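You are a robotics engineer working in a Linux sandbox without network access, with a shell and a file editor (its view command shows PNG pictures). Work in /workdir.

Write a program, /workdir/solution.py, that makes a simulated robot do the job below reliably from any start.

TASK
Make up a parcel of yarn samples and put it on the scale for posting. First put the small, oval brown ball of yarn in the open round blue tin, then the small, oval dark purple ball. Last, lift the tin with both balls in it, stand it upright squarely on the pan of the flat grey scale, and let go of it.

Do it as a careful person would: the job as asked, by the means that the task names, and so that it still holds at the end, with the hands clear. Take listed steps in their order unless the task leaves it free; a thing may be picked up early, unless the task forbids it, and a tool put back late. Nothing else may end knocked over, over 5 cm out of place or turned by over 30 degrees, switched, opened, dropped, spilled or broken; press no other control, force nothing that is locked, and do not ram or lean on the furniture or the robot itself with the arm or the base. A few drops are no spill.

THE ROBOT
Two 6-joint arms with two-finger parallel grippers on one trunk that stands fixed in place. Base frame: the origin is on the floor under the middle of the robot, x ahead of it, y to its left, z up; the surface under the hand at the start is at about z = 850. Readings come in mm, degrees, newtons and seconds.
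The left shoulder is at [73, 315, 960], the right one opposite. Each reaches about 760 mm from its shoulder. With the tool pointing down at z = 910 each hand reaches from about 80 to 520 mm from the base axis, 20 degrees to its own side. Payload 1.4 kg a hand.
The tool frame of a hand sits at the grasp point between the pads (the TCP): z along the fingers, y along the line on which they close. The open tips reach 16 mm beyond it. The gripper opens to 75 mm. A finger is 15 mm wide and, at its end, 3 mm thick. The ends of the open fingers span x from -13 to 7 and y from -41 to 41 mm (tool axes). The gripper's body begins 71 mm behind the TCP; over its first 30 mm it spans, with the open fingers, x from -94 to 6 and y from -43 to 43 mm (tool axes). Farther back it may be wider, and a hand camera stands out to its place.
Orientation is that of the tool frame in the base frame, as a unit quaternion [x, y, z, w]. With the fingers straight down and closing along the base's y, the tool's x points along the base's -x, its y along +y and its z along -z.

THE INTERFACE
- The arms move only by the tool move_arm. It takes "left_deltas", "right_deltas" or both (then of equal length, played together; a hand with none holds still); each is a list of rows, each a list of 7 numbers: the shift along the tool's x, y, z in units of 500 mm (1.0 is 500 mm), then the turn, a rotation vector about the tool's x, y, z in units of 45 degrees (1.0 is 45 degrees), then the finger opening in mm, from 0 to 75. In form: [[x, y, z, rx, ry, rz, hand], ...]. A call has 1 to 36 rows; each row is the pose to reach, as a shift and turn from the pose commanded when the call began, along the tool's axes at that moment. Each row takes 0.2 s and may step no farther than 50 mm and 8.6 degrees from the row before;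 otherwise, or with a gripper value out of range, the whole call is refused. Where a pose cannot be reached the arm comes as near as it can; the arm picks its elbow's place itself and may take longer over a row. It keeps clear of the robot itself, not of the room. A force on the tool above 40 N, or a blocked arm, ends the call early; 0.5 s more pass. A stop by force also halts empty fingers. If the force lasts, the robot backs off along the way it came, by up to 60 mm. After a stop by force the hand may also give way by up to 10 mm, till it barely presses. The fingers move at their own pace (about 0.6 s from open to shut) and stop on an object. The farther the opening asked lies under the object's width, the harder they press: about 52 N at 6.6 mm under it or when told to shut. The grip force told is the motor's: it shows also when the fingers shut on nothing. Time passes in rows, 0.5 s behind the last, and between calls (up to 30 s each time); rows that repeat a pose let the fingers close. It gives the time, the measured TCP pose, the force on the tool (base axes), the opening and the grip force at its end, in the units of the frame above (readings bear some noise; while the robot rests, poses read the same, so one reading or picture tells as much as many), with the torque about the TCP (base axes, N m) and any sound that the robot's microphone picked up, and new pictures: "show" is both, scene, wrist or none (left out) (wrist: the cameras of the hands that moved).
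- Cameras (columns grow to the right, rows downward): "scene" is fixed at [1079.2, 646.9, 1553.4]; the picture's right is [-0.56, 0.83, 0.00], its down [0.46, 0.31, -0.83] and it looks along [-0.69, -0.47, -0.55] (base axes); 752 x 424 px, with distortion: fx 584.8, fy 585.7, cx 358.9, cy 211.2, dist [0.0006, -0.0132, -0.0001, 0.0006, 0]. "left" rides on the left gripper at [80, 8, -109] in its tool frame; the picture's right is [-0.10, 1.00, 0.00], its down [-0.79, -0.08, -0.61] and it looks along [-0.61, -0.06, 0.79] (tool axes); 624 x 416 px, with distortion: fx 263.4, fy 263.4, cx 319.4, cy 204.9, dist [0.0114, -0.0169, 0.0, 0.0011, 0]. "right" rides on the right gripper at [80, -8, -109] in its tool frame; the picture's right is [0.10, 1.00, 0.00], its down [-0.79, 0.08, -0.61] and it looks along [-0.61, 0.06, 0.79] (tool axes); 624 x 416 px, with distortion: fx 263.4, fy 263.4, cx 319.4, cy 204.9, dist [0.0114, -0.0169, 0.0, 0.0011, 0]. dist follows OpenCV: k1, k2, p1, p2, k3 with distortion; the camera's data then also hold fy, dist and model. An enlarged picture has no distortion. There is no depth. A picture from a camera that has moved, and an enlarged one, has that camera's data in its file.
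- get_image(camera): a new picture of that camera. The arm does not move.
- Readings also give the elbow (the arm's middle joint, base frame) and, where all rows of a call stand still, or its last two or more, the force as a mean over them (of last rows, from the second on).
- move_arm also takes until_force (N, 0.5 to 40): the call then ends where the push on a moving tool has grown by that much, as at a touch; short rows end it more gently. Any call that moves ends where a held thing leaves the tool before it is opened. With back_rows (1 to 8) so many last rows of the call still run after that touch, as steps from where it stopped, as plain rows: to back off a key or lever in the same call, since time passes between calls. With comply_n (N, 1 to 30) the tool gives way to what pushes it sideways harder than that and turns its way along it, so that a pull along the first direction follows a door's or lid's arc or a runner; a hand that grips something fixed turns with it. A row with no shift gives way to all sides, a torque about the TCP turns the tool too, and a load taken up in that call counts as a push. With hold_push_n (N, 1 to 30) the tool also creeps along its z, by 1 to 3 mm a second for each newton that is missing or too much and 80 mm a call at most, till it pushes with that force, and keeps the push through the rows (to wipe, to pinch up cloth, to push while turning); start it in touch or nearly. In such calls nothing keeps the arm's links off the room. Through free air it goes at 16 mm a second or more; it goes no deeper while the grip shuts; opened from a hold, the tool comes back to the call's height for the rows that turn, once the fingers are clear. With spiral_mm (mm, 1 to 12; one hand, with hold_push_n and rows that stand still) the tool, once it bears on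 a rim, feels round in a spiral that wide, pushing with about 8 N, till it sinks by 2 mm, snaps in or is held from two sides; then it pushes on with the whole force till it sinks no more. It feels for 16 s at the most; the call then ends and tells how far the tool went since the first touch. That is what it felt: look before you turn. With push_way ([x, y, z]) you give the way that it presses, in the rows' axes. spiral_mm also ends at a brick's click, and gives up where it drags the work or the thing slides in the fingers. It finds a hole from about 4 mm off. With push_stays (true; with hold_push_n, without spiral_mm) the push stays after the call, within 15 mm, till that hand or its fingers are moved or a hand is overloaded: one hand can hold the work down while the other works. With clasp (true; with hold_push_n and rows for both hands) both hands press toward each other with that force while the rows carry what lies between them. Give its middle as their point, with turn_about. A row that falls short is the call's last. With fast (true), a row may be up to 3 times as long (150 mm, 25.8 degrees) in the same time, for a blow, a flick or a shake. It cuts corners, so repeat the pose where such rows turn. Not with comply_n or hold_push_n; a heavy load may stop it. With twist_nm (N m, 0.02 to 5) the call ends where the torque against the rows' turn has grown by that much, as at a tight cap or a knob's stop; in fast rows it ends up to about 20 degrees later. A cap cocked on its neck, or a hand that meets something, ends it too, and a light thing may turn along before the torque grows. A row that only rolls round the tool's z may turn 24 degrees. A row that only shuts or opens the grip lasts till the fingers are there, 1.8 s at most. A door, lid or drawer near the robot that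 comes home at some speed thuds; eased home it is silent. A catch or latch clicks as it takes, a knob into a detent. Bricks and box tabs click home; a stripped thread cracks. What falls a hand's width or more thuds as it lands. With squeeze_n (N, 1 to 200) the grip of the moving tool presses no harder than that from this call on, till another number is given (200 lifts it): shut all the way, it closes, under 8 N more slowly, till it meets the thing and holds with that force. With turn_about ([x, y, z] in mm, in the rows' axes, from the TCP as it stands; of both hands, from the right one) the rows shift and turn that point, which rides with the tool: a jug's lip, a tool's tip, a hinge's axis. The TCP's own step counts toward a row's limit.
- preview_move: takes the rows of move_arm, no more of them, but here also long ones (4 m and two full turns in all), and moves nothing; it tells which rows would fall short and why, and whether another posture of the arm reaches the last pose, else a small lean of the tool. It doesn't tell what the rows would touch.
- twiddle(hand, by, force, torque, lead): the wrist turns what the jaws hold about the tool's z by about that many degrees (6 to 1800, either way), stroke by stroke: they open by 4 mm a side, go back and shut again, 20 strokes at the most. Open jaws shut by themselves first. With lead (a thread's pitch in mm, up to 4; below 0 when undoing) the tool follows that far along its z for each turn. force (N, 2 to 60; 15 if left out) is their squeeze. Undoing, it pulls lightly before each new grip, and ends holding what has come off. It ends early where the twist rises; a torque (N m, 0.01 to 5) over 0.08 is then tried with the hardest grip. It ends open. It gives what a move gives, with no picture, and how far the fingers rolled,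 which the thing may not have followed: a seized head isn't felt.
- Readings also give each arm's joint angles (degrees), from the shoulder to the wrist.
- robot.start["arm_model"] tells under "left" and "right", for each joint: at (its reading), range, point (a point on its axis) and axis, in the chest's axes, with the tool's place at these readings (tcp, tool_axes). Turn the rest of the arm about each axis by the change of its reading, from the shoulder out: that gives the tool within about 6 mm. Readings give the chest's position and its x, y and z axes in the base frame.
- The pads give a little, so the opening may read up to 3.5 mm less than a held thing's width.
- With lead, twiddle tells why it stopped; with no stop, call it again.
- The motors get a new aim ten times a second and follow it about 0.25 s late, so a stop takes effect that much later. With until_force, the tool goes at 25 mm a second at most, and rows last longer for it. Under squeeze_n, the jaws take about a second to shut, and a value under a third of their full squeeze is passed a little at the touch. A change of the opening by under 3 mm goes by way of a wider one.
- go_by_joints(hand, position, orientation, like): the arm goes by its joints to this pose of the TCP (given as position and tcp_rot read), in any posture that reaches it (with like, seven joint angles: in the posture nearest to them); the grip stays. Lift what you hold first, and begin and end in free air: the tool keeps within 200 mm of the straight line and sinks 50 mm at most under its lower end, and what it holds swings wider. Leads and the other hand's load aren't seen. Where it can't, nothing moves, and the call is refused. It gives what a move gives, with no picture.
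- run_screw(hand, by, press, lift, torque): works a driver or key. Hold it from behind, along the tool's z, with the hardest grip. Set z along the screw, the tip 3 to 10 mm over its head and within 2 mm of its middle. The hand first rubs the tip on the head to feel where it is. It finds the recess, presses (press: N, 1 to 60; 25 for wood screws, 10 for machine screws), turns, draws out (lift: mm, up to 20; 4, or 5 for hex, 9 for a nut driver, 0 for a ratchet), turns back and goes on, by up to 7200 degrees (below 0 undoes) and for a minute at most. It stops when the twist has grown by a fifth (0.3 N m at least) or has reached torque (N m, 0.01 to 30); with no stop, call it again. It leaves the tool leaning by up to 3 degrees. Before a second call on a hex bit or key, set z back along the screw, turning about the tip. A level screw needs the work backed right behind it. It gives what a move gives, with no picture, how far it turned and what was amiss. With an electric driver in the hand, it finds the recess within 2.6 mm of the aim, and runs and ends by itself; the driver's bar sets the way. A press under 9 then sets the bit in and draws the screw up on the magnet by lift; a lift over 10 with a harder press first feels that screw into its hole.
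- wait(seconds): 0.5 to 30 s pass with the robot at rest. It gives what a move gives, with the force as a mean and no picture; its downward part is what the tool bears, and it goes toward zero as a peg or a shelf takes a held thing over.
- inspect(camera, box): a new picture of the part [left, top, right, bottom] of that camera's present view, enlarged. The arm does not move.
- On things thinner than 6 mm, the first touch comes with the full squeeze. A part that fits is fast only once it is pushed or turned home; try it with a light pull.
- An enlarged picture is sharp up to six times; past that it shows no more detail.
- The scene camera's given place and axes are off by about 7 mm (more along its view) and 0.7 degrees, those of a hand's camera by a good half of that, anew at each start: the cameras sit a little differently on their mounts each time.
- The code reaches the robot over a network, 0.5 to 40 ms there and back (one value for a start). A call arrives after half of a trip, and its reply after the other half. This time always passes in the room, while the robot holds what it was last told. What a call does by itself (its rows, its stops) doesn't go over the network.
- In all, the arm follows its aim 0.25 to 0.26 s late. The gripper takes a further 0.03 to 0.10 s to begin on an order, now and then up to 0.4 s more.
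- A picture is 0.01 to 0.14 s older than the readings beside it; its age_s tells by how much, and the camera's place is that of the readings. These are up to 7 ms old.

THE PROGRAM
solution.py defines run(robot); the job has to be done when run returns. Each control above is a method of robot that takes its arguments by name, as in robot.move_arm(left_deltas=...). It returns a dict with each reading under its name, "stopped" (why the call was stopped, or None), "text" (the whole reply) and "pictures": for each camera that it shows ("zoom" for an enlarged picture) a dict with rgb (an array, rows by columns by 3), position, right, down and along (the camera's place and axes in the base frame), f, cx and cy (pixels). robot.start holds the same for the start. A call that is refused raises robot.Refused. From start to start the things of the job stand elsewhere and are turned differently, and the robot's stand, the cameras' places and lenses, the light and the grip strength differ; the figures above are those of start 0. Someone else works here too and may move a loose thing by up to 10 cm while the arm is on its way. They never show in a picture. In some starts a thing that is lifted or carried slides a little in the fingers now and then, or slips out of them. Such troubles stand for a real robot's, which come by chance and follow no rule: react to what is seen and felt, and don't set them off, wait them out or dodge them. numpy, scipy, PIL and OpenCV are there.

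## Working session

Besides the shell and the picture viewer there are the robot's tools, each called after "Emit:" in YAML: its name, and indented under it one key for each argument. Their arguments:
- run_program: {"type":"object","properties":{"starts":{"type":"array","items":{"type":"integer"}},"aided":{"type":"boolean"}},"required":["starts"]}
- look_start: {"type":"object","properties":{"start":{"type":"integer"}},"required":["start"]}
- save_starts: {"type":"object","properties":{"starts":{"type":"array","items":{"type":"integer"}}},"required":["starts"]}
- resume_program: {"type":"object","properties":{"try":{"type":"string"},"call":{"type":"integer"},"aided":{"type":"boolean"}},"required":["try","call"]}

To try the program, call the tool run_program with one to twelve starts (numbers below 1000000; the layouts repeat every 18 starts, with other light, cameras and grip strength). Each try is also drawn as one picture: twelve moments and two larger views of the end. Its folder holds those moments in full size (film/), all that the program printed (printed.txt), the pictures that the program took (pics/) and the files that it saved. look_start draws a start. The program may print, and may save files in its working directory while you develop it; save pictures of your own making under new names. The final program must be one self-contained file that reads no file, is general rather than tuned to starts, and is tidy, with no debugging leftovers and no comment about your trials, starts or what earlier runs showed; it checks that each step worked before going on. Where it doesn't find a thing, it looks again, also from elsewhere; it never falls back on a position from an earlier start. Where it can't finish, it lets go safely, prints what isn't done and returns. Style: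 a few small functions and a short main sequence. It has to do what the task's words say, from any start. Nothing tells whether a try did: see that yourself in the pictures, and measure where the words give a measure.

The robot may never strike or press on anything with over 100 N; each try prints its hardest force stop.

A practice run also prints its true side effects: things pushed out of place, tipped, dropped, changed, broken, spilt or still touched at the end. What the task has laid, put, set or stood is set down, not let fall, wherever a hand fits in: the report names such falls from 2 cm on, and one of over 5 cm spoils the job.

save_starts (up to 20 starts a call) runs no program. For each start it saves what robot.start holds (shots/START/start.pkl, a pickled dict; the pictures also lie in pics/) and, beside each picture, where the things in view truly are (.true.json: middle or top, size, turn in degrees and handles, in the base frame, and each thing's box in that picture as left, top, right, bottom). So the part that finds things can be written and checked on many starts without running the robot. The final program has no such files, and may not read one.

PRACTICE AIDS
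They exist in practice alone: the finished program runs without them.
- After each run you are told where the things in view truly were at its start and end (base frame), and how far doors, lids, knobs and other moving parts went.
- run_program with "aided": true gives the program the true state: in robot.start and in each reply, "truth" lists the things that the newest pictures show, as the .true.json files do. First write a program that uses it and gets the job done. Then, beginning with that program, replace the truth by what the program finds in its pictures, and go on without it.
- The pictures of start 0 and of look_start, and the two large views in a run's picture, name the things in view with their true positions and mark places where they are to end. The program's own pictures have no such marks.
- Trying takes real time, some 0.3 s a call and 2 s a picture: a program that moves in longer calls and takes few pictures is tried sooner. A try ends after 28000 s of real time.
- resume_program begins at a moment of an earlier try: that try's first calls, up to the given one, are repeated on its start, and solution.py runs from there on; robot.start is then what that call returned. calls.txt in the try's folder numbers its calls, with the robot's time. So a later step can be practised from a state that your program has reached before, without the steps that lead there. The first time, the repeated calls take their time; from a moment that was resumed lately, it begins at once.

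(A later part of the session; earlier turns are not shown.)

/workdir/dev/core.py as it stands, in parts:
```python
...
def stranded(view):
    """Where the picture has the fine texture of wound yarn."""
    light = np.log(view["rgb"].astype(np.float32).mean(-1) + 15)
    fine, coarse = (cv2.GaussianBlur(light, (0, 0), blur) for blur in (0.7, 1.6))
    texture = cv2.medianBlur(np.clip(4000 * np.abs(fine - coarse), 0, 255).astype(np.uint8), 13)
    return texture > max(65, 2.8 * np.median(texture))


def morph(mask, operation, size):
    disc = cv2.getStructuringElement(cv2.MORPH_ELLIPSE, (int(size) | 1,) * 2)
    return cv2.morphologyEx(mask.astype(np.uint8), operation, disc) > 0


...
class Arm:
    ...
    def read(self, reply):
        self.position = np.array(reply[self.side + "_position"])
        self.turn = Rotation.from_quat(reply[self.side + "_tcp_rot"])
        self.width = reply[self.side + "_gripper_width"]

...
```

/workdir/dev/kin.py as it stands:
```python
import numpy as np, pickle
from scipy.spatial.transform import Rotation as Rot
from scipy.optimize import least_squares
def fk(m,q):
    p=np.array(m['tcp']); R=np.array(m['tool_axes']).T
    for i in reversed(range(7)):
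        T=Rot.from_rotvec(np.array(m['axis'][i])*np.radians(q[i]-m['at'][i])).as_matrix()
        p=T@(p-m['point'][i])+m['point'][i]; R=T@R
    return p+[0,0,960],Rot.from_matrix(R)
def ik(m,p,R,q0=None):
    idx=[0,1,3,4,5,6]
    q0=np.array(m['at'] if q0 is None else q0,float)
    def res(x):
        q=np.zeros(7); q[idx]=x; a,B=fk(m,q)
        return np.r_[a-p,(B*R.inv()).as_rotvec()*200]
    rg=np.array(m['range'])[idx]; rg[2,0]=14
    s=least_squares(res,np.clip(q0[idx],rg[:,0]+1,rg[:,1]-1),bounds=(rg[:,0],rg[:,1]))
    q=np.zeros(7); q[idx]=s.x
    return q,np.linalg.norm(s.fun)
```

```bash
cd /workdir && sed -n 7,14p runs/010_start20/full.txt | cut -c1-130; echo; grep -v "yarn ball" runs/010_start11/full.txt | awk '/^1072-1074/{f=1} f' | head -24 | cut -c1-190; echo; sed -n 113,120p runs/010_start22/full.txt | cut -c1-330; python3 dev/sum.py 010_start11 | grep -o "[0-9]*:MOVED[^;]*" | head
```

```text
   see#0 scene tin near [420,90,850] 100 -> [461,-24,832] [-0.2,-0.3,0.0] 0.88 OK ERR[-7,5,-18]
15-22 l [372,48,1010] hd -39 tilt 25 err [1,2,0] F [-3,4,-1] w 75.0
   see#1 left tin near [461,-24,850] 90 -> [476,-51,857] [-2.2,-1.2,0.0] 0.87 OK ERR[8,-22,7]
   see#2 left tin near [461,-24,850] 90 -> [473,-44,851] [0.1,-0.3,-0.0] 0.88 OK ERR[5,-15,1]
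      TRUTH sample tin [468,-29,895] -> [402,-20,895] 94.0 0
22-30 l [204,505,1010] hd 55 tilt 20 err [6,-3,-3] F [0,-2,-2] w 75.0
   see#3 scene brown ball near [420,90,869] 100 -> [492,195,872] [0.0,0.0,-0.5] 0.67 OK ERR[7,-5,3]
30-36 l [381,222,1010] hd -14 tilt 25 err [-1,7,0] F [-3,1,-2] w 75.0

1072-1074 r [436,-130,918] hd 44 tilt 43 err [2,0,3] F [0,0,2] w 49.7
      TRUTH sample tin [498,-194,913] -> [485,-188,914] -122.0 1
   grip 0 7.2 [442,-132,920]
      TRUTH sample tin [485,-188,914] -> [457,-191,942] -125.0 5
      TRUTH sample tin [457,-191,942] -> [465,-189,963] -124.0 7
      TRUTH sample tin [465,-189,963] -> [470,-188,974] -123.0 7
      TRUTH sample tin [470,-188,974] -> [478,-184,989] -123.0 8
1075-1081 r [439,-129,992] hd 45 tilt 50 err [-2,1,3] F [-4,0,-6] w 6.5
      TRUTH sample tin [478,-184,989] -> [682,-111,1039] -121.0 11
      TEXT ['right hand out of reach, approached as far as the arm can: row 20 (row 20: the arm is stretched; short by 3.0 mm and 0.0 degrees)'] None
1081-1085 r [626,-62,992] hd 47 tilt 50 err [-3,2,-3] F [8,2,-4] w 6.5
      TRUTH sample tin [682,-111,1039] -> [682,-111,1031] -121.0 10
      TEXT ['right hand out of reach, approached as far as the arm can: row 3 (row 3: the arm is stretched; short by 6.0 mm and 0.0 degrees)'] None
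1085-1086 r [727,-19,953] hd 47 tilt 50 err [-96,-38,62] F [1,0,-3] w 6.5
      TRUTH sample tin [682,-111,1031] -> [667,-116,980] -121.0 6
   push [631,-58,993] F [6,2,-1] t 1087.9 t: 1087.9
      TEXT ['right hand out of reach, approached as far as the arm can: row 5 (row 5: joint 3 at its end (1 is at the shoulder); short by 0.0 mm and 0.0 degrees)'] None
      TRUTH sample tin [667,-116,980] -> [675,-113,991] -121.0 7
      TEXT ['right hand out of reach, approached as far as the arm can: row 4 (row 4: the arm is stretched; short by 9.0 mm and 0.0 degrees)'] None
      TRUTH sample tin [675,-113,991] -> [674,-112,968] -121.0 5
      TEXT ['right hand out of reach, approached as far as the arm can: row 1 (row 1: the arm is stretched; short by 4.0 mm and 0.0 degrees)'] None
      TRUTH sample tin [674,-112,968] -> [673,-112,943] -121.0 3
      TEXT ['right hand out of reach, approached as far as the arm can: row 1 (row 1: the arm is stretched; short by 4.0 mm and 0.0 degrees)'] None
      TRUTH sample tin [673,-112,943] -> [658,-117,906] -122.0 8

   push [506,-203,932] F [2,0,1] t 184.1 t: 184.1
184-185 r [503,-203,932] hd 50 tilt 35 err [3,0,0] F [-4,0,-1] w 3.2
      TRUTH walnut yarn ball [595,-257,900] -> [597,-256,891] -158.0 90
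      TRUTH sample tin [567,-253,919] -> [567,-254,913] 126.0 0
      TRUTH damson yarn ball [547,-267,896] -> [546,-267,891] 25.0 90
      TEXT ["right hand out of reach, approached as far as the arm can: row 1 (row 1: the arm can't take that pose from this posture; short by 0.0 mm and 4.0 degrees)"] None
   grip 50 49.9 [506,-203,932]
186-190 r [503,-203,988] hd 50 tilt 35 err [5,0,-4] F [5,1,2] w 49.9
```

```bash
cd /workdir && cat dev/core.py
```

```text
"""Put the brown and then the purple ball of yarn in the blue tin, and stand the tin on the scale.

Lengths are in mm, angles in degrees and places in the robot's base frame.
"""
from collections import namedtuple
from itertools import product

import cv2
import numpy as np
from scipy import ndimage
from scipy.optimize import least_squares
from scipy.spatial.transform import Rotation

UP = np.array([0.0, 0.0, 1.0])
TABLE_Z = 850.0
TRAVEL_Z = 1010.0                       # the hand and a held ball pass over the tin at this height
TIN_RADIUS, TIN_HEIGHT, TIN_FLOOR = 83.0, 90.0, 4.0
CLEARANCE = 54.0                        # the tin passes over the scale even if it slides down in the fingers
SQUARELY = 7.0                          # how far the tin may stand from the middle of the pan
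WOOD_TINTS = (0.19, -0.27)              # red and blue of the table under white light
UNSEEN = 1e6
WORK_AREA = [np.array([x, y, TABLE_Z]) for x in (420, 600, 780) for y in range(-450, 451, 180)]

Pose = namedtuple("Pose", "position turn opening hover")     # hover: the point that the hand comes down from


class Trouble(Exception):
    """A step went wrong; the message says how."""


# ---------------------------------------------------------------- geometry

def unit(degrees):
    angle = np.radians(degrees)
    return np.stack([np.cos(angle), np.sin(angle), 0 * angle], -1)


def bearing(vector):
    return np.degrees(np.arctan2(vector[1], vector[0]))


def apart(a, b):
    """Level distance between two places."""
    return np.hypot(a[0] - b[0], a[1] - b[1])


def spin(degrees):
    return Rotation.from_euler("Z", degrees, degrees=True)


def attitude(heading, tilt, lean=0):
    """Fingers down, then tilted forward along the heading and leant to its left."""
    return Rotation.from_euler("ZXY", [heading, lean, 180 - tilt], degrees=True)


def project(view, points):
    rays = points - view["position"]
    depth = np.maximum(rays @ view["along"], 1.0)
    return np.stack([view["f"] * (rays @ view["right"]) / depth + view["cx"],
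                     view["f"] * (rays @ view["down"]) / depth + view["cy"]], -1)


def px_per_mm(view, point):
    return view["f"] / max((point - view["position"]) @ view["along"], 1.0)


# ---------------------------------------------------------------- seeing

def zoom(robot, camera, point, half):
    """An enlarged picture reaching `half` mm around a point, for the camera placed as at the start."""
    view = robot.start["pictures"][camera]
    size = np.array(view["rgb"].shape[1::-1])
    reach = np.minimum(half * px_per_mm(view, point), size / 2)
    middle = np.clip(project(view, point), reach, size - reach)
    box = [int(edge) for edge in (*(middle - reach), *(middle + reach))]
    return robot.inspect(camera=camera, box=box)["pictures"]["zoom"]


def tints(view, blur):
    """Red and blue relative to green, as logarithms; the wooden table tells the camera's colour cast."""
    red, green, blue = np.log(cv2.GaussianBlur(view["rgb"].astype(np.float32), (0, 0), blur) + 1).transpose(2, 0, 1)
    wood = np.abs(blue - red - np.percentile(blue - red, 22)) < 0.08
    return [tint - np.median(tint[wood]) + usual for tint, usual in zip((red - green, blue - green), WOOD_TINTS)]


def stranded(view):
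    """Where the picture has the fine texture of wound yarn."""
    light = np.log(view["rgb"].astype(np.float32).mean(-1) + 15)
    fine, coarse = (cv2.GaussianBlur(light, (0, 0), blur) for blur in (0.7, 1.6))
    texture = cv2.medianBlur(np.clip(4000 * np.abs(fine - coarse), 0, 255).astype(np.uint8), 13)
    return texture > max(65, 2.8 * np.median(texture))


def morph(mask, operation, size):
    disc = cv2.getStructuringElement(cv2.MORPH_ELLIPSE, (int(size) | 1,) * 2)
    return cv2.morphologyEx(mask.astype(np.uint8), operation, disc) > 0


class Thing:
    """A thing of known shape, found by laying its outline on the edge of a colour mask.

    A fit is (x, y, z, tilt about x, tilt about y, yaw); `slack` is how freely each of them may vary.
    """
    place, tilt, yaw, fuzz = None, np.zeros(3), 0.0, 3.0

    def fit(self, view, near, span, hidden, slack):
        """The best fit within `span` of a place, and the share of its outline that the picture bears out."""
        mask = self.mask(view, px_per_mm(view, near))
        edge = np.where(mask, 0.5 - ndimage.distance_transform_edt(mask), ndimage.distance_transform_edt(~mask) - 0.5)
        edge[hidden] = UNSEEN

        def gaps(fit):
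            pixels = self.outline(view, fit[:3], Rotation.from_euler("XYZ", fit[3:], degrees=True).as_matrix())
            return ndimage.map_coordinates(edge, pixels.T[::-1], order=1, cval=UNSEEN) / px_per_mm(view, fit[:3])

        def misfit(fit, guess, used, reach):
            gap = np.clip(gaps(fit)[used], -50, 50)
            return np.r_[gap / np.hypot(1, gap / reach), min(reach, 3) * (fit - guess) / slack]

        def refine(guess):
            fit = guess
            for reach in (8, 3, 1.5):
                fit = least_squares(misfit, fit, bounds=(guess - 3 * slack, guess + 3 * slack),
                                    args=(guess, np.abs(gaps(fit)) < 25, reach), max_nfev=25).x
            gap = np.abs(gaps(fit))
            return fit, np.sum(gap < self.fuzz) / max(np.sum(gap < 1000), self.least_in_view * len(gap))

        def cost(guess):
            return np.minimum(np.abs(gaps(guess)), self.stride).sum()

        steps = np.linspace(-span, span, 2 * round(span / self.stride) + 1)
        guesses = [min((np.r_[near + (dx, dy, 0), 0, 0, yaw] for dx, dy in product(steps, steps)), key=cost)
                   for yaw in self.yaws]
        return max(map(refine, sorted(guesses, key=cost)[:4]), key=lambda found: found[1])

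    def see(self, view, near, span, behind=None, level=False):
        """Note where the picture shows the thing, which may be partly `behind` the tin; False if it does not."""
        slack = self.slack * ((1, 1, 1, 0.01, 0.01, 1) if level else 1)
        fit, share = self.fit(view, near, span, behind.covers(view, 4, 0) if behind else [], slack)
        if share < 0.65:
            return False
        self.place, self.tilt, self.yaw = fit[:3], np.r_[fit[3:5], 0], fit[5]
        return True


class Ball(Thing):
    """A ball of yarn lying on its side; its place is its middle."""
    height, size, stride, least_in_view, fuzz = 19.0, 50.0, 14.0, 0.9, 4.0
    slack, yaws = np.array([20, 20, 6, 0.01, 0.01, 20]), range(-90, 90, 30)

    def __init__(self, colour, length, radius, taper):
        self.colour, self.name, self.handled = colour, colour + " ball", False
        along, around = (grid.ravel() for grid in np.meshgrid(np.linspace(-1, 1, 9), np.radians(range(0, 360, 20))))
        girth = radius * (1 - taper * along ** 2)
        self.surface = np.c_[along * length / 2, girth * np.cos(around), girth * np.sin(around)]

    def mask(self, view, scale):
        """Brown yarn differs from the wood by its strands, purple yarn by its hue; shaded ends are near black."""
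        light = view["rgb"].astype(np.float32).mean(-1)
        black, usual = np.percentile(light, [0.2, 50])
        dark = cv2.GaussianBlur(light, (0, 0), 2) < black + 0.17 * (usual - black)
        red, blue = tints(view, 2)
        if self.colour == "brown":
            yarn = stranded(view) & (blue < -0.05) & (red > 0.05) & (red < 0.42) | dark & (blue < 0.01)
        else:
            yarn = (blue > -0.01) & ((red > 0.07) & (red - blue < 0.33) | dark)
        return morph(ndimage.binary_fill_holes(morph(yarn, cv2.MORPH_CLOSE, 4 * scale)), cv2.MORPH_OPEN, 18 * scale)

    def outline(self, view, place, turn):
        middle, ways = project(view, place), unit(np.arange(0, 360, 7.5))[:, :2]
        extent = ((project(view, self.surface @ turn.T + place) - middle) @ ways.T).max(0)
        return middle + ways * (extent / np.maximum(ways @ ways.T, 1e-3)).min(1)[:, None]


class Tin(Thing):
    """The tin; its place is the middle of its foot."""
    name, height, size, stride, least_in_view = "tin", 0.0, 130.0, 14.0, 0.9
    slack, yaws = np.array([20, 20, 10, 5, 5, 0.01]), [0]
    berth, slides = None, 0         # the pose in which the hand left it on the scale; how often it was slid there

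    def mask(self, view, scale):
        red, blue = tints(view, 0.8)
        return ndimage.binary_fill_holes(morph(blue - red > 0.16, cv2.MORPH_CLOSE, 5))

    def outline(self, view, place, turn):
        """The border of the part of the blue wall that faces the camera."""
        eye = (view["position"] - place) @ turn
        spread = np.degrees(np.arccos(min(0.9, TIN_RADIUS / np.hypot(*eye[:2]))))
        foot = TIN_RADIUS * unit(bearing(eye) + np.linspace(-spread, spread, 30))
        sides = foot[[0, -1], None] + np.linspace(5, TIN_HEIGHT - 5, 12)[:, None] * UP
        return project(view, np.vstack([foot, foot + TIN_HEIGHT * UP, *sides]) @ turn.T + place)

    def covers(self, view, margin, lowest):
        """The pixels that the tin takes up from the height `lowest` to its rim."""
        ring = self.place + (TIN_RADIUS + margin) * unit(np.arange(0, 360, 10))
        pixels = project(view, np.vstack([ring + lowest * UP, ring + TIN_HEIGHT * UP])).astype(np.int32)
        return cv2.fillConvexPoly(np.zeros(view["rgb"].shape[:2], np.uint8), cv2.convexHull(pixels), 1) > 0


class Scale(Thing):
    """The scale; its place is the middle of its top."""
    name, height, size, stride, least_in_view = "scale", 18.0, 130.0, 20.0, 0.4
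    slack, yaws = np.array([20, 20, 10, 4, 4, 15]), range(-90, 90, 15)

    def mask(self, view, scale):
        red, blue = tints(view, 0.8)
        light, wood = view["rgb"].mean(-1), blue - red < -0.23
        pale = ~wood & (blue - red < 0.2) & (light > 0.8 * np.median(light[wood]))
        return morph(ndimage.binary_fill_holes(morph(pale, cv2.MORPH_OPEN, 3)), cv2.MORPH_OPEN, 8 * scale)

    def outline(self, view, place, turn):
        """The straight stretches of the top's edge."""
        run = np.linspace(-1, 1, 16)[:, None]
        edges = np.vstack([run * (92, 0, 0) + (0, 85, 0), run * (0, 67, 0) + (110, 0, 0)])
        return project(view, np.vstack([edges, -edges]) @ turn.T + place)

    def pan(self, beyond=0):
        """The middle of the pan, or a place beyond it, away from the display and button that face the robot."""
        return self.place + (18 + beyond) * unit((self.yaw + 90) % 180 - 90)


# ---------------------------------------------------------------- moving

class Arm:
    def __init__(self, robot, side):
        self.robot, self.side, self.other = robot, side, None
        self.base = np.add(robot.start["chest position"], [*robot.start["arm_model"][side]["point"][0][:2], 0])
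        self.read(robot.start)
        self.start_position, self.start_turn = self.position, self.turn
        self.opening, self.grasp, self.parked = 75, None, False
        self.slant = None       # how level things look tilted to this hand, in axes that turn with the arm

    def read(self, reply):
        self.position = np.array(reply[self.side + "_position"])
        self.turn = Rotation.from_quat(reply[self.side + "_tcp_rot"])
        self.width = reply[self.side + "_gripper_width"]

    def heading(self, place):
        return bearing(place - self.base)

    def spare_reach(self, position, turn):
        """About how far a pose is from stretching the arm out or bending its wrist to the stop."""
        wrist = position - self.base - turn.apply([44, 0, 166])
        fingers = turn.apply(UP)
        pointing = np.arctan2(fingers[2], fingers @ unit(bearing(wrist)))
        out, up = np.hypot(*wrist[:2]) - 20 - 74 * np.cos(pointing), wrist[2] - 74 * np.sin(pointing)
        span = np.hypot(out, up)
        forearm = np.arctan2(up, out) - np.arccos(min(1, (span ** 2 + 252 ** 2 - 264 ** 2) / (2 * 252 * span)))
        return min(516 - span, 5 * (101 - np.degrees(forearm - pointing)))

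    def above(self, place, turn, z):
        """The point at height z over a place, drawn in as far as the arm's reach demands."""
        points = [np.r_[place[:2], z] - inward * unit(self.heading(place)) for inward in range(0, 300, 5)]
        return max(points, key=lambda point: min(self.spare_reach(point, turn), 10))

    def play(self, rows, **manner):
        reply = self.robot.move_arm(**{self.side + "_deltas": [[*row, self.opening] for row in rows]}, **manner)
        self.read(reply)
        self.parked = False
        if reply["stopped"]:
            raise Trouble(f"the {self.side} arm stopped: {reply['stopped']}")

    def glide(self, position, turn, pace):
        """One smooth, straight move with steps of at most `pace` mm."""
        shift = self.turn.inv().apply(position - self.position)
        swing = (self.turn.inv() * turn).as_rotvec(degrees=True)
        count = int(min(35, 1 + max(1.5 * np.linalg.norm(shift) / pace, np.linalg.norm(swing) / 5)))
        shares = (1 - np.cos(np.pi * np.r_[1:count + 1, count] / count)) / 2
        self.play([[*(share * shift / 500), *(share * swing / 45)] for share in shares])

    def go(self, position, turn, within=12, pace=25):
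        """Glide there, then make up for what the soft joints lag; returns the distance still missing."""
        self.glide(position, turn, pace)
        for _ in range(3):
            miss = np.linalg.norm(position - self.position)
            if miss < within:
                break
            self.glide(self.position + (position - self.position) * min(0.85, 15 / miss), turn, pace)
        return np.linalg.norm(position - self.position)

    def grip(self, opening):
        self.opening = opening
        self.play([[0] * 6] * 2)

    def holds(self):
        return self.opening == 0 and self.width > 1.5

    def rise(self):
        for z in (TRAVEL_Z - 30, TRAVEL_Z):
            if self.position[2] < z - 15:
                self.go(self.above(self.position, self.turn, z), self.turn)

    def park(self):
        """Swing out to the arm's own side, clear of the work and of the scene camera's view."""
        if not self.parked:
            self.rise()
            outward = np.copysign(55, self.base[1])
            self.go(np.r_[(self.base + 250 * unit(outward))[:2], TRAVEL_Z], attitude(outward, 20))
            self.parked = True

    def picture(self, place, half):
        """An enlarged picture from the hand's camera, its axes set right by the slant."""
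        as_at_start = self.start_position + (self.start_turn * self.turn.inv()).apply(place - self.position)
        view = zoom(self.robot, self.side, as_at_start, half)
        if self.slant is None:
            return view
        fix = Rotation.from_rotvec(-spin(self.heading(self.position)).apply(self.slant), degrees=True)
        return {**view, **{axis: fix.apply(view[axis]) for axis in ("right", "down", "along")},
                "position": self.position + fix.apply(view["position"] - self.position)}

    def look(self, thing, near, span, behind=None, level=False):
        if self.slant is None and not isinstance(thing, Ball):
            if not thing.see(self.picture(near, thing.size + span), near, span, behind):
                return False
            self.slant = spin(-self.heading(self.position)).apply(thing.tilt)
        return thing.see(self.picture(near, thing.size + span), near, span, behind, level)

    def face(self, place):
        """Go to where the hand's camera has a good view of a place."""
        self.other.park()
        self.rise()
        turn = attitude(self.heading(place), 25)
        self.go(self.above(place - 115 * unit(self.heading(place)), turn, TRAVEL_Z), turn)


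# ---------------------------------------------------------------- finding

def likely_places(arm, thing):
    """Where the thing was last, then where the scene camera shows it, then all over the work area."""
    last = thing.place
    if last is not None:
        yield last
    start = arm.base + (420, -0.5 * arm.base[1], 0) if last is None else last
    spots = sorted((spot + thing.height * UP for spot in WORK_AREA), key=lambda spot: apart(spot, start))
    for spot in spots:
        arm.park()
        arm.other.park()
        if thing.see(zoom(arm.robot, "scene", spot, thing.size + 100), spot, 100):
            yield np.r_[thing.place[:2], spot[2]]
    yield from spots


def locate(arm, thing, behind=None):
    """Measure the thing with a hand's camera, searching for it if need be."""
    for place in likely_places(arm, thing):
        viewer = arm if apart(arm.base, place) < 720 else min(arm, arm.other, key=lambda a: apart(a.base, place))
        for _ in range(3):
            viewer.face(place)
            if not viewer.look(thing, place, 90, behind):
                break
            if apart(thing.place, place) < 45:
                return
            place = thing.place
    raise Trouble(f"the {thing.name} is nowhere to be seen")


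def lies_inside(arm, ball, tin):
    """Look down into the tin for a patch of the ball's colour on the grey lining."""
    heading = arm.heading(tin.place)
    position = tin.place - 20 * unit(heading) + (TIN_HEIGHT + 45) * UP
    turn = max((attitude(heading, tilt) for tilt in range(15, 41, 5)),
               key=lambda turn: min(arm.spare_reach(position, turn), 5))
    arm.go(arm.above(position, turn, position[2]), turn)
    view = arm.picture(tin.place, tin.size)
    mouth, scale = tin.covers(view, -10, TIN_HEIGHT), px_per_mm(view, tin.place)
    red, blue = (tint - np.median(tint[mouth]) for tint in tints(view, 2))
    yarn = (red > 0.07) & (stranded(view) & (blue < -0.06) if ball.colour == "brown" else blue > 0.02)
    return morph(yarn & mouth, cv2.MORPH_OPEN, 12 * scale).sum() / scale ** 2 > 400


# ---------------------------------------------------------------- planning

def hand_edges(opening):
    """Points along the fingers, the gripper's body and its camera, in tool axes."""
    side = opening / 2
    corners = np.array([(-13, side + 3, 16), (7, side + 3, 16), (3, side + 24, -56), (-90, side + 24, -60),
                        (6, 43, -71), (6, 10, -106), (68, 12, -106), (80, 18, -96)])
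    edges = np.linspace(corners[:-1], corners[1:], 8).reshape(-1, 3)
    return np.vstack([edges, edges * (1, -1, 1)])


def safest(arm, poses, tin, load=np.empty((0, 3))):
    """A pose within reach whose way in keeps hand and load clear of the tin; earlier poses are preferred."""
    def room(pose):
        points = np.linspace(pose.position, pose.hover, 10)[:, None] - tin.place
        points = points + pose.turn.apply(np.vstack([hand_edges(pose.opening), load]))
        gap = np.hypot(np.hypot(points[..., 0], points[..., 1]) - TIN_RADIUS,
                       np.maximum(points[..., 2] - TIN_HEIGHT, 0))
        return min(arm.spare_reach(pose.position, pose.turn) + 4, gap.min(), 13)

    pose = poses[np.argmax([room(pose) for pose in poses] - np.linspace(0, 6, len(poses)))]
    if arm.spare_reach(pose.position, pose.turn) < -10:
        raise Trouble(f"the {arm.side} arm cannot reach that far")
    return pose


def ball_grasp(arm, ball, tin):
    """Across the ball's waist; beside the tin the hand opens less and leans away."""
    radial, poses = arm.heading(ball.place), []
    heading = radial + (ball.yaw - radial + 90) % 180 - 90
    hands = [(75, 0), (62, 0), (62, 10), (62, -10), (56, 20), (56, -20)]
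    for skew, (opening, lean), tilt in product((0, 20, -20), hands, (25, 30, 35, 40, 44, 48, 15, 5)):
        position, turn = ball.place + (8 + 0.3 * abs(lean)) * UP, attitude(heading + skew, tilt, lean)
        hover = position - turn.apply(UP) * 70 / np.cos(np.radians(tilt))
        poses.append(Pose(position, turn, opening, arm.above(hover, turn, hover[2])))
    return safest(arm, poses, tin)


def ball_berth(arm, tin, load, side):
    """On the tin's floor to one side, the hand leaning toward the middle to keep off the rim."""
    heading, poses = arm.heading(tin.place), []
    for offset, tilt, ahead in product((28, 20, 10), range(20, 46, 5), (5, 15, -5, -15)):
        turn = attitude(heading, tilt, side * offset / 2)
        floor = tin.place + side * offset * unit(heading + 90) + ahead * unit(heading) + TIN_FLOOR * UP
        position = floor - turn.apply(load)[:, 2].min() * UP
        poses.append(Pose(position, turn, 50, arm.above(position, turn, position[2] + TIN_HEIGHT + 15)))
    return safest(arm, poses, tin, load)


def rim_pose(arm, foot, swing, tilt, rest=Rotation.identity()):
    """The fingers astride the near wall of a tin that stands at `foot`, turned off the upright by `rest`."""
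    heading = arm.heading(foot) + swing
    wall = (TIN_RADIUS - 2) * unit(heading + np.copysign(90, swing)) + (TIN_HEIGHT - 20) * UP
    position, turn = foot + rest.apply(wall), rest * attitude(heading, tilt)
    return Pose(position, turn, 50, arm.above(position, turn, position[2] + 60))


def rim_style(arm, *feet):
    """The swing and tilt of a rim grasp with which the arm can lift the tin at all these places."""
    def room(style):
        poses = [rim_pose(arm, foot, *style) for foot in feet]
        return min(25, *(arm.spare_reach(pose.position + 60 * UP, pose.turn) for pose in poses))

    return max(product((45, -45, 30, -30), range(25, 51, 5)), key=room)


def handier(arm, *things):
    return min(arm, arm.other, key=lambda either: max(apart(either.base, thing.place) for thing in things))


# ---------------------------------------------------------------- handling

def hover(arm, pose):
    if not arm.holds():
        arm.opening = pose.opening
    arm.go(arm.above(pose.hover, pose.turn, max(TRAVEL_Z, pose.hover[2])), pose.turn)
    arm.go(pose.hover, pose.turn, within=5)


def take(arm, thing, grasp):
    arm.grasp = grasp
    if arm.go(grasp.position, grasp.turn, within=3.5, pace=15) > 12:
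        raise Trouble(f"the hand did not get down to the {thing.name}")
    arm.grip(0)
    if not arm.holds():
        raise Trouble(f"the fingers missed the {thing.name}")


def let_go(arm, pose):
    """Bring the resting load to its place, open the fingers and draw them out."""
    arm.go(np.r_[pose.position[:2], arm.position[2]], pose.turn, within=4, pace=10)
    if not arm.holds():
        raise Trouble("the hand lost its load")
    arm.grip(pose.opening)
    arm.go(pose.hover, pose.turn, pace=15)


def set_down(arm, pose):
    """Lower the load till it bears on what is below, and let go."""
    arm.glide(pose.position + 15 * UP, pose.turn, 10)
    arm.play([[0] * 6] * 15, hold_push_n=3, push_way=arm.turn.inv().apply(-UP).tolist())
    let_go(arm, pose)


def recover(arm):
    """Put back whatever the hand still holds, and draw it clear."""
    try:
        if arm.holds():
            arm.go(arm.above(arm.grasp.hover, arm.grasp.turn, arm.position[2]), arm.grasp.turn, pace=15)
            set_down(arm, arm.grasp)
        if arm.opening == 0:
            arm.grip(50)
        arm.rise()
    except Trouble as trouble:
        print(trouble)


def pick_ball(arm, ball, tin):
    """Pick the ball up after a last look from close by; returns its surface in tool axes."""
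    grasp, planned_for = ball_grasp(arm, ball, tin), ball.place
    hover(arm, grasp)
    if not arm.look(ball, planned_for, 25) or apart(ball.place, planned_for) > 25:
        raise Trouble(f"the {ball.name} is not where it was")
    take(arm, ball, grasp._replace(position=grasp.position + ball.place - planned_for))
    ball.handled = True
    load = grasp.turn.inv().apply(spin(ball.yaw).apply(ball.surface) + ball.place - arm.position)
    arm.go(grasp.hover, grasp.turn)
    return load


def carry_tin(arm, tin, aim):
    """Lift the tin by its wall and stand it on a place; the lift leans outward, as the loaded wrist sags inward."""
    style = rim_style(arm, tin.place, aim)
    rest = Rotation.from_rotvec(tin.tilt * (np.linalg.norm(tin.tilt) > 4), degrees=True)
    grasp, berth = rim_pose(arm, tin.place, *style, rest), rim_pose(arm, aim, *style)
    hover(arm, grasp)
    take(arm, tin, grasp)
    for pose in (rim_pose(arm, tin.place + 15 * unit(arm.heading(tin.place)), *style), berth):
        arm.go(arm.above(pose.position, pose.turn, berth.position[2] + CLEARANCE), pose.turn, within=6, pace=15)
    tin.place = aim
    set_down(arm, berth)
    tin.berth = berth


def slide_tin(arm, tin, aim):
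    """Grip the tin again just as the hand left it, and slide it the last few millimetres."""
    shift = (aim - tin.place) * (1, 1, 0)
    hover(arm, tin.berth)
    take(arm, tin, tin.berth)
    tin.berth = tin.berth._replace(position=tin.berth.position + shift, hover=tin.berth.hover + shift)
    tin.slides += 1
    let_go(arm, tin.berth)


# ---------------------------------------------------------------- the job

def pack(arm, ball, tin, side):
    """One round of laying a ball in the tin; True once it is seen to lie there."""
    if ball.place is not None:
        arm = handier(arm, ball, tin)
    locate(arm, tin)
    if ball.handled and lies_inside(arm, ball, tin):
        return True
    locate(arm, ball)
    load = pick_ball(arm, ball, tin)
    locate(arm, tin)
    berth = ball_berth(arm, tin, load, side)
    hover(arm, berth)
    set_down(arm, berth)
    return False


def weigh(arm, tin, scale):
    """One round of standing the tin on the scale; True once it is seen to stand squarely on the pan."""
    if scale.place is None:
        locate(arm, scale)
    locate(arm, tin)
    if apart(tin.place, scale.place) < 250:
        locate(arm, scale, behind=tin)
    if tin.berth is None or apart(tin.place, scale.pan()) > 40 or not arm.look(tin, tin.place, 14, level=True):
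        tin.berth = None
        carry_tin(arm, tin, scale.pan(beyond=6))
    elif apart(tin.place, scale.pan()) > SQUARELY + 2 * tin.slides:
        slide_tin(arm, tin, scale.pan())
    else:
        return True
    return False


def persist(step, arm, *things):
    for _ in range(8):
        try:
            if step(arm, *things):
                return True
        except Trouble as trouble:
            print(trouble)
            recover(arm)
            recover(arm.other)
    return False


def run(robot):
    left, right = Arm(robot, "left"), Arm(robot, "right")
    left.other, right.other = right, left
    tin, scale = Tin(), Scale()
    steps = {"put the brown ball in the tin": (pack, left, Ball("brown", 90, 21, 0.3), tin, 1),
             "put the purple ball in the tin": (pack, left, Ball("purple", 67, 20.3, 0.4), tin, -1),
             "stand the tin squarely on the scale": (weigh, right, tin, scale)}
    for name, step in list(steps.items()):
        if not persist(*step):
            print("Not done:", "; ".join(steps))
            break
        del steps[name]
    for arm in (left, right):
        persist(lambda arm: arm.park() or True, arm)
```

```bash
cd /workdir && cat dev/tail.py && ls dev runs && cat dev/sum.py && cat dev/t_inside.py && cat dev/t_plan.py
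```

```text
# ======== dev harness ========
import pickle, traceback, builtins
_out = open('full.txt', 'w'); _log = []; _known = {}
_names = {'brown ball': 'walnut yarn ball', 'purple ball': 'damson yarn ball', 'tin': 'sample tin', 'scale': 'yarn scale'}
def _p(*a):
    builtins.print(*a, file=_out, flush=True)
def print(*a):
    builtins.print(*a); _p('!!', *a)
def _f(v, n=0):
    return str([float(x) if n else int(x) for x in np.round(v, n)]).replace(' ', '')
class _Spy:
    def __init__(s, r): s.r = r; s.start = r.start; s.last = r.start; s.note(r.start)
    def note(s, rep):
        t = rep.get('truth', []); t = t['things'] if isinstance(t, dict) else t
        for x in t:
            if x['name'] in _names.values():
                c = np.array(x['centre']); o = _known.get(x['name'])
                if o is not None and np.abs(c - o['centre']).max() > 2 and not ('ball' in x['name'] and s.last['right_gripper_force'] > 10): _p('      TRUTH', x['name'], _f(o['centre']), '->', _f(c), x.get('yaw'), x.get('tilt'))
                _known[x['name']] = x
    def move_arm(s, **k):
        s.last = s.r.move_arm(**k); s.note(s.last)
        x = [l for l in s.last['text'].split('\n') if 'reach' in l or 'sound' in l or 'heard' in l]
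        if 'hold_push_n' in k:
            sd = 'left' if 'left_deltas' in k else 'right'; _p('   push', _f(s.last[sd + '_position']), 'F', _f(s.last[sd + '_wrist_force']), 't', s.last['t'], s.last['text'].split('\n')[0][:150])
        if x or s.last['stopped']: _p('      TEXT', x, s.last['stopped'])
        return s.last
    def get_image(s, **k):
        rep = s.r.get_image(**k); s.note(rep); return rep
    def inspect(s, **k):
        rep = s.r.inspect(**k); s.note(rep)
        v = dict(rep['pictures']['zoom'])
        _log.append(dict(cam=k['camera'], view=v, truth=dict(_known), t=s.last['t'], tag='', last={a: b for a, b in s.last.items() if a not in ('pictures', 'arm_model', 'text', 'truth')}))
        return rep
_see, _fit, _go, _grip, _inside = Thing.see, Thing.fit, Arm.go, Arm.grip, lies_inside
def _fit2(s, view, near, span, *a):
    pose, share = _fit(s, view, near, span, *a); _log[-1]['view'] = view
    _log[-1].setdefault('fits', []).append(dict(name=s.name, near=near, span=span, pose=pose, share=share)); _log[-1]['tag'] += s.name + str(span)
    s._last = pose, share
    return pose, share
def _see2(s, view, near, span, *a, **k):
    ok = _see(s, view, near, span, *a, **k); pose, share = s._last
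    T = _known.get(_names[s.name]); err = ''
    if T is not None and ok: err = 'ERR' + _f(s.place - T['centre'] - {'tin': -45, 'scale': 9}.get(s.name, 0) * UP)
    _p(f'   see#{len(_log)-1}', _log[-1]['cam'], s.name, 'near', _f(near), span, '->', _f(s.place if ok else pose[:3]), _f(pose[3:], 1), round(share, 2), 'OK' if ok else 'no', err)
    return ok
def _go2(_go, s, position, turn, *a, **k):
    t0 = s.robot.last['t']
    try: return _go(s, position, turn, *a, **k)
    finally:
        e = turn.as_euler('ZXY', degrees=True); z = turn.apply(UP); y = turn.apply([0, 1, 0])
        _p(f"{t0:.0f}-{s.robot.last['t']:.0f}", s.side[0], _f(position), 'hd', round(bearing(y) - 90), 'tilt', round(np.degrees(np.arccos(-z[2]))), 'err', _f(s.position - position), 'F', _f(s.robot.last[s.side + '_wrist_force']), 'w', s.width)
def _grip2(s, o):
    try: _grip(s, o)
    finally: _p('   grip', o, s.width, _f(s.position))
    if DEV_PICS and o == 0: s.picture(s.position, 300); _log[-1]['tag'] = 'held'
def lies_inside(arm, ball, tin):
    r = _inside(arm, ball, tin); _log[-1].update(tag='inside ' + ball.colour, tin=tin.place, result=r); _p(f'   inside#{len(_log)-1}', ball.colour, r); return r
_glide = Arm.glide; _depth = [0]
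def _go3(s, *a, **k):
    _depth[0] += 1
    try: return _go2(_go, s, *a, **k)
    finally: _depth[0] -= 1
def _glide3(s, *a, **k):
    return _glide(s, *a, **k) if _depth[0] else _go2(_glide, s, *a, **k)
_pic = Arm.picture
def _pic2(s, *a):
    v = _pic(s, *a); _log[-1]['view'] = v; return v
Thing.see, Thing.fit, Arm.go, Arm.glide, Arm.grip, Arm.picture = _see2, _fit2, _go3, _glide3, _grip2, _pic2
_run = run
DEV_PICS = False
def run(robot):
    try: _run(_Spy(robot))
    except Exception:
        print(traceback.format_exc())
    finally: pickle.dump(_log, open('log2.pkl', 'wb'))
dev:
a.png
aided1.py
b.png
core.py
core_v1.py
core_v2.py
kin.py
lib0.py
list.py
m0.png
m1.png
m2.png
mont.py
see.py
show.py
show2.py
stats.py
stats2.py
sum.py
t_all.py
t_all2.py
t_ball.py
t_blue.py
t_brown.py
t_cast.py
t_cast2.py
t_dark.py
t_false.py
t_held.py
t_inside.py
t_onscale.py
t_plan.py
t_scale.py
t_scale2.py
t_thr.py
t_tin.py
t_tin0.py
tail.py
tex.py
tile.py

runs:
002_start2
003_start2
004_start0
004_start1
004_start10
004_start15
004_start17
004_start3
004_start7
004_start9
006_start19
006_start21
006_start27
006_start32
007_start21
007_start23
007_start27
007_start28
007_start32
007_start34
008_start21
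008_start32
009_start21
009_start23
009_start32
010_start11
010_start12
010_start13
010_start14
010_start16
010_start18
010_start20
010_start22
010_start4
010_start5
010_start6
010_start8
import sys,glob,re
# one line per run: troubles, disturbances, low shares, slides
for run in sorted(r for g in sys.argv[1:] for r in glob.glob('runs/'+g)):
    L=open(run+'/full.txt').read().split('\n'); out=[]; held=False; low=[]
    for n,l in enumerate(L):
        if l.startswith('   grip 0'): held=True
        elif l.startswith('   grip'): held=False; rel=n
        if l.startswith('!!') or 'TEXT' in l: out.append(f'{n}:'+l.strip()[:110])
        m=re.match(r'\s+TRUTH (.*?) \[(.*?)\] -> \[(.*?)\]',l)
        if m and not held:
            a,b=eval(m[2]),eval(m[3]); d=max(abs(x-y) for x,y in zip(a,b))
            if d>14 and not L[n+1].startswith('   grip 0') and not L[n+2].startswith('   grip 0'): out.append(f'{n}:MOVED {m[1]} {a}->{b}')
        m=re.match(r'\s+see#(\d+) (\w+) (.*?) near.* ([\d.]+) (OK|no)',l)
        if m and ((m[5]=='OK' and float(m[4])<.76) or (m[5]=='no' and m[2]!='scene')): low.append(f'#{m[1]} {m[2][0]} {m[3]} {m[4]}')
    rel=[re.search(r'-> \[(.*?)\]',L[n-k])[1] for n,l in enumerate(L) if l.startswith('   grip 50') for k in (1,2,3) if 'TRUTH sample tin' in L[n-k] and L[n-k].split('->')[1].split(']')[0].endswith('913')]
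    print(run[5:],'tin at',rel,'| low:',low,'|',' ; '.join(out))
import sys,pickle,glob,re,time; sys.path.insert(0,'dev')
from core import *
ims=[]
for run in sorted(r for g in sys.argv[1:] for r in glob.glob('runs/'+g)):
    for i,e in enumerate(pickle.load(open(run+'/log2.pkl','rb'))):
        if e['tag'].startswith('inside'):
            view=e['view']; tin=Tin(); tin.place=e['tin']
            mouth, scale = tin.covers(view, -10, TIN_HEIGHT), px_per_mm(view, tin.place)
            red, blue = (tint - np.median(tint[mouth]) for tint in tints(view, 2))
            im=cv2.convertScaleAbs(view['rgb'][:,:,::-1].copy(),alpha=1.3); o=[]
            for c,col in (('brown',(0,255,255)),('purple',(255,0,255))):
                yarn = (red > 0.07) & (stranded(view) & (blue < -0.06) if c == "brown" else blue > 0.02)
                m=morph(yarn & mouth, cv2.MORPH_OPEN, 12 * scale); o.append(round(m.sum()/scale**2))
                cv2.drawContours(im,cv2.findContours(m.astype(np.uint8),1,1)[0],-1,col,2)
            cv2.drawContours(im,cv2.findContours(mouth.astype(np.uint8),1,1)[0],-1,(0,255,0),1)
            print(run[5:],i,e['tag'],o)
            ims.append(cv2.resize(im,(260,173),interpolation=cv2.INTER_AREA))
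cols=6
while len(ims)%cols: ims.append(np.zeros_like(ims[0]))
cv2.imwrite('dev/a.png',np.vstack([np.hstack(ims[i:i+cols]) for i in range(0,len(ims),cols)]))
import sys,pickle,json,time; sys.path.insert(0,'dev')
from core import *
import kin
class R: pass
for s in range(18):
    r=R(); r.start=pickle.load(open(f'shots/{s}/start.pkl','rb'))
    T={x['name']:x for x in json.load(open(f'shots/{s}/pics/000_scene.true.json'))['things']}
    L,Rr=Arm(r,'left'),Arm(r,'right'); tin=Tin(); tin.place=np.array(T['sample tin']['centre'])-45*UP
    line=f'{s:2d}'
    def chk(arm,p,turn):
        return ''
        m=r.start['arm_model'][arm.side]; q0=np.array(m['at']); q0[0]=arm.heading(p)*(1 if arm.side=='right' else -1); q0[6]=0
        return '' if kin.ik(m,p,turn,q0)[1]<1.5 else '!IK'
    for n,b,side in (('walnut yarn ball',Ball('brown',90,21,.3),1),('damson yarn ball',Ball('purple',67,20,.4),-1)):
        b.place=np.array(T[n]['centre']); g=ball_grasp(L,b,tin); e=g.turn.as_euler('ZXY',degrees=True)
        load=g.turn.inv().apply(b.surface+b.place-g.position)
        p=ball_berth(L,tin,load,side); e2=p.turn.as_euler('ZXY',degrees=True); h=L.heading(tin.place); d=p.position-tin.place
        hv=L.above(p.position,p.turn,990)
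        line+=f' | pick t{180-e[2]:.0f} l{e[1]:.0f} o{g.opening}{chk(L,g.position,g.turn)}{chk(L,L.above(g.position,g.turn,1010),g.turn)} put t{180-e2[2]:.0f} off{d@unit(h+90):.0f} a{d@unit(h):.0f} z{d[2]:.0f} in{apart(hv,p.position):.0f}{chk(L,p.position,p.turn)}{chk(L,hv,p.turn)}'
    pan=np.array(T['yarn scale pan']['top']); st=rim_style(Rr,tin.place,pan)
    for f in (tin.place,pan):
        p=rim_pose(Rr,f,*st); line+=chk(Rr,p.position+55*UP,p.turn)
    print(line,st)
```

```bash
cd /workdir && python - <<'EOF'
import re
s=open('dev/core.py').read()
old=s[s.index('def stranded(view):'):s.index('def morph(')]
new='''def texture(view):
    """How strong the fine pattern is at each pixel; wound yarn has far more of it than wood or metal."""
    light = np.log(view["rgb"].astype(np.float32).mean(-1) + 15)
    fine, coarse = (cv2.GaussianBlur(light, (0, 0), blur) for blur in (0.7, 1.6))
    return cv2.medianBlur(np.clip(4000 * np.abs(fine - coarse), 0, 255).astype(np.uint8), 13)


'''
s=s.replace(old,new)
s=s.replace('''            yarn = stranded(view) & (blue < -0.05) & (red > 0.05) & (red < 0.42) | dark & (blue < 0.01)
''','''            strands = texture(view)
            yarn = (strands > max(65, 2.8 * np.median(strands))) & (blue < -0.05) & (red > 0.05) & (red < 0.42)
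            yarn |= dark & (blue < 0.01)
''')
s=s.replace('''(stranded(view) & (blue < -0.06) if''','''((texture(view) > 35) & (blue < -0.06) if''')
open('dev/core.py','w').write(s)
t=open('dev/t_inside.py').read().replace('stranded(view)','(texture(view) > 35)')
open('dev/t_inside.py','w').write(t)
EOF
python dev/t_inside.py '00[6-9]*' '010*' | awk '{printf "%s; ", $0} NR%4==0 {print ""}'; cat dev/t_all2.py
```

```text
006_start19 17 inside brown [1319, 0]; 006_start19 27 inside purple [1097, 1720]; 006_start21 17 inside brown [2978, 0]; 006_start21 28 inside purple [2967, 2003]; 
006_start27 14 inside brown [2482, 0]; 006_start27 26 inside purple [2038, 2022]; 006_start32 19 inside brown [0, 0]; 006_start32 33 inside brown [0, 0]; 
006_start32 47 inside brown [0, 0]; 006_start32 61 inside brown [0, 0]; 006_start32 75 inside brown [0, 0]; 006_start32 89 inside brown [0, 0]; 
007_start21 11 inside brown [2557, 0]; 007_start21 21 inside purple [2598, 2428]; 007_start23 11 inside brown [2367, 0]; 007_start23 21 inside purple [2309, 2170]; 
007_start27 13 inside brown [1958, 0]; 007_start27 23 inside purple [1807, 1557]; 007_start28 9 inside brown [2698, 0]; 007_start28 19 inside purple [2615, 1913]; 
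007_start32 11 inside brown [3016, 0]; 007_start32 22 inside purple [3073, 2605]; 007_start34 11 inside brown [2225, 0]; 007_start34 22 inside purple [2170, 1548]; 
008_start21 10 inside brown [2464, 0]; 008_start21 19 inside purple [2472, 2375]; 008_start32 10 inside brown [2951, 0]; 008_start32 20 inside purple [2990, 2521]; 
009_start21 10 inside brown [2650, 0]; 009_start21 19 inside purple [2714, 2469]; 009_start23 10 inside brown [2503, 0]; 009_start23 19 inside purple [2525, 2082]; 
009_start32 11 inside brown [3241, 0]; 009_start32 21 inside purple [2639, 2236]; 010_start11 9 inside brown [2606, 0]; 010_start11 17 inside purple [2586, 2047]; 
010_start12 12 inside brown [2699, 0]; 010_start12 21 inside purple [2726, 2380]; 010_start13 8 inside brown [2782, 0]; 010_start13 17 inside purple [2770, 2088]; 
010_start14 9 inside brown [2882, 0]; 010_start14 17 inside purple [2933, 2204]; 010_start16 8 inside brown [2100, 0]; 010_start16 16 inside purple [2206, 1764]; 
010_start18 9 inside brown [2836, 0]; 010_start18 19 inside purple [2829, 2313]; 010_start20 9 inside brown [2389, 0]; 010_start20 17 inside purple [2453, 2364]; 
010_start22 9 inside brown [2781, 0]; 010_start22 18 inside purple [2769, 2393]; 010_start4 8 inside brown [2627, 0]; 010_start4 17 inside purple [2658, 2403]; 
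010_start5 8 inside brown [2567, 0]; 010_start5 16 inside purple [2521, 2128]; 010_start6 10 inside brown [2960, 0]; 010_start6 20 inside purple [2873, 2452]; 
010_start8 9 inside brown [2667, 0]; 010_start8 19 inside purple [2761, 2352]; import sys,pickle,glob,re,time; sys.path.insert(0,'dev')
from core import *
from multiprocessing import Pool
np.set_printoptions(suppress=True,precision=1,linewidth=200)
TH={'tin':Tin(),'scale':Scale(),'brown ball':Ball('brown',90,21,.3),'purple ball':Ball('purple',67,20.3,.4)}
N={'brown ball': 'walnut yarn ball', 'purple ball': 'damson yarn ball', 'tin': 'sample tin', 'scale': 'yarn scale'}
pat=sys.argv[1]
def job(run):
    log=pickle.load(open(run+'/log2.pkl','rb'))[:75]; out=[]; tin=Tin()
    for i,e in enumerate(log):
        for f in e.get('fits',[]):
            if f['name']=='tin' and f['share']>.6: tin.place=f['pose'][:3]
            if not re.search(pat,e['cam']+' '+e['tag']): continue
            T=e['truth'].get(N[f['name']]); th=TH[f['name']]; v=e['view']
            c=np.array(T['centre'])+{'tin': -45, 'scale': 9}.get(f['name'], 0) * UP if T else np.zeros(3)
            on=f['name']=='scale' and apart(tin.place,c)<250 and e['cam']!='scene'
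            q,sh=th.fit(v,f['near'],f['span'],tin.covers(v,4,0) if on else [],th.slack*((1,1,1,.01,.01,1) if f['span']==14 else 1))
            out.append(dict(run=run[5:],i=i,cam=e['cam'],tag=e['tag'],old=f['share'],olderr=f['pose'][:3]-c,sh=sh,err=q[:3]-c,q=q,oldq=f['pose'],inside=np.abs(f['near']-c)[:2].max()<f['span']-10,on=bool(apart(tin.place,c)<100 if f['name']=='scale' else c[2]>860)))
    return out
runs=sorted(r for g in sys.argv[2:] for r in glob.glob('runs/'+g))
R=sum(Pool(2).map(job,runs,1),[]); pickle.dump(R,open('/tmp/R.pkl','wb')); G={}
for r in R:
    r['good']=np.hypot(*r['err'][:2])<(45 if r['cam']=='scene' else 30) and ('scale' not in r['tag'] or abs((r['q'][5]+90)%180-90)<15)
    G.setdefault((r['cam'],r['tag'],r['on'] and 'ball' not in r['tag']),[]).append(r)
d=lambda r:f"{r['run'][2:3]+r['run'][9:]}#{r['i']}:{r['sh']:.2f}"
for k,a in sorted(G.items()):
    t=sorted((r for r in a if r['inside']),key=lambda r:r['sh']*r['good']); f=sorted((r for r in a if not r['good']),key=lambda r:-r['sh'])
    print(*k,len(t),'worst true',[d(r)+('' if r['good'] else '!') for r in t[:4]],'best false',[d(r) for r in f[:3]],'tilt',np.array([r['q'][3:5] for r in t]).mean(0) if t else '',np.array([r['q'][3:5] for r in t]).std(0) if t else '')
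```

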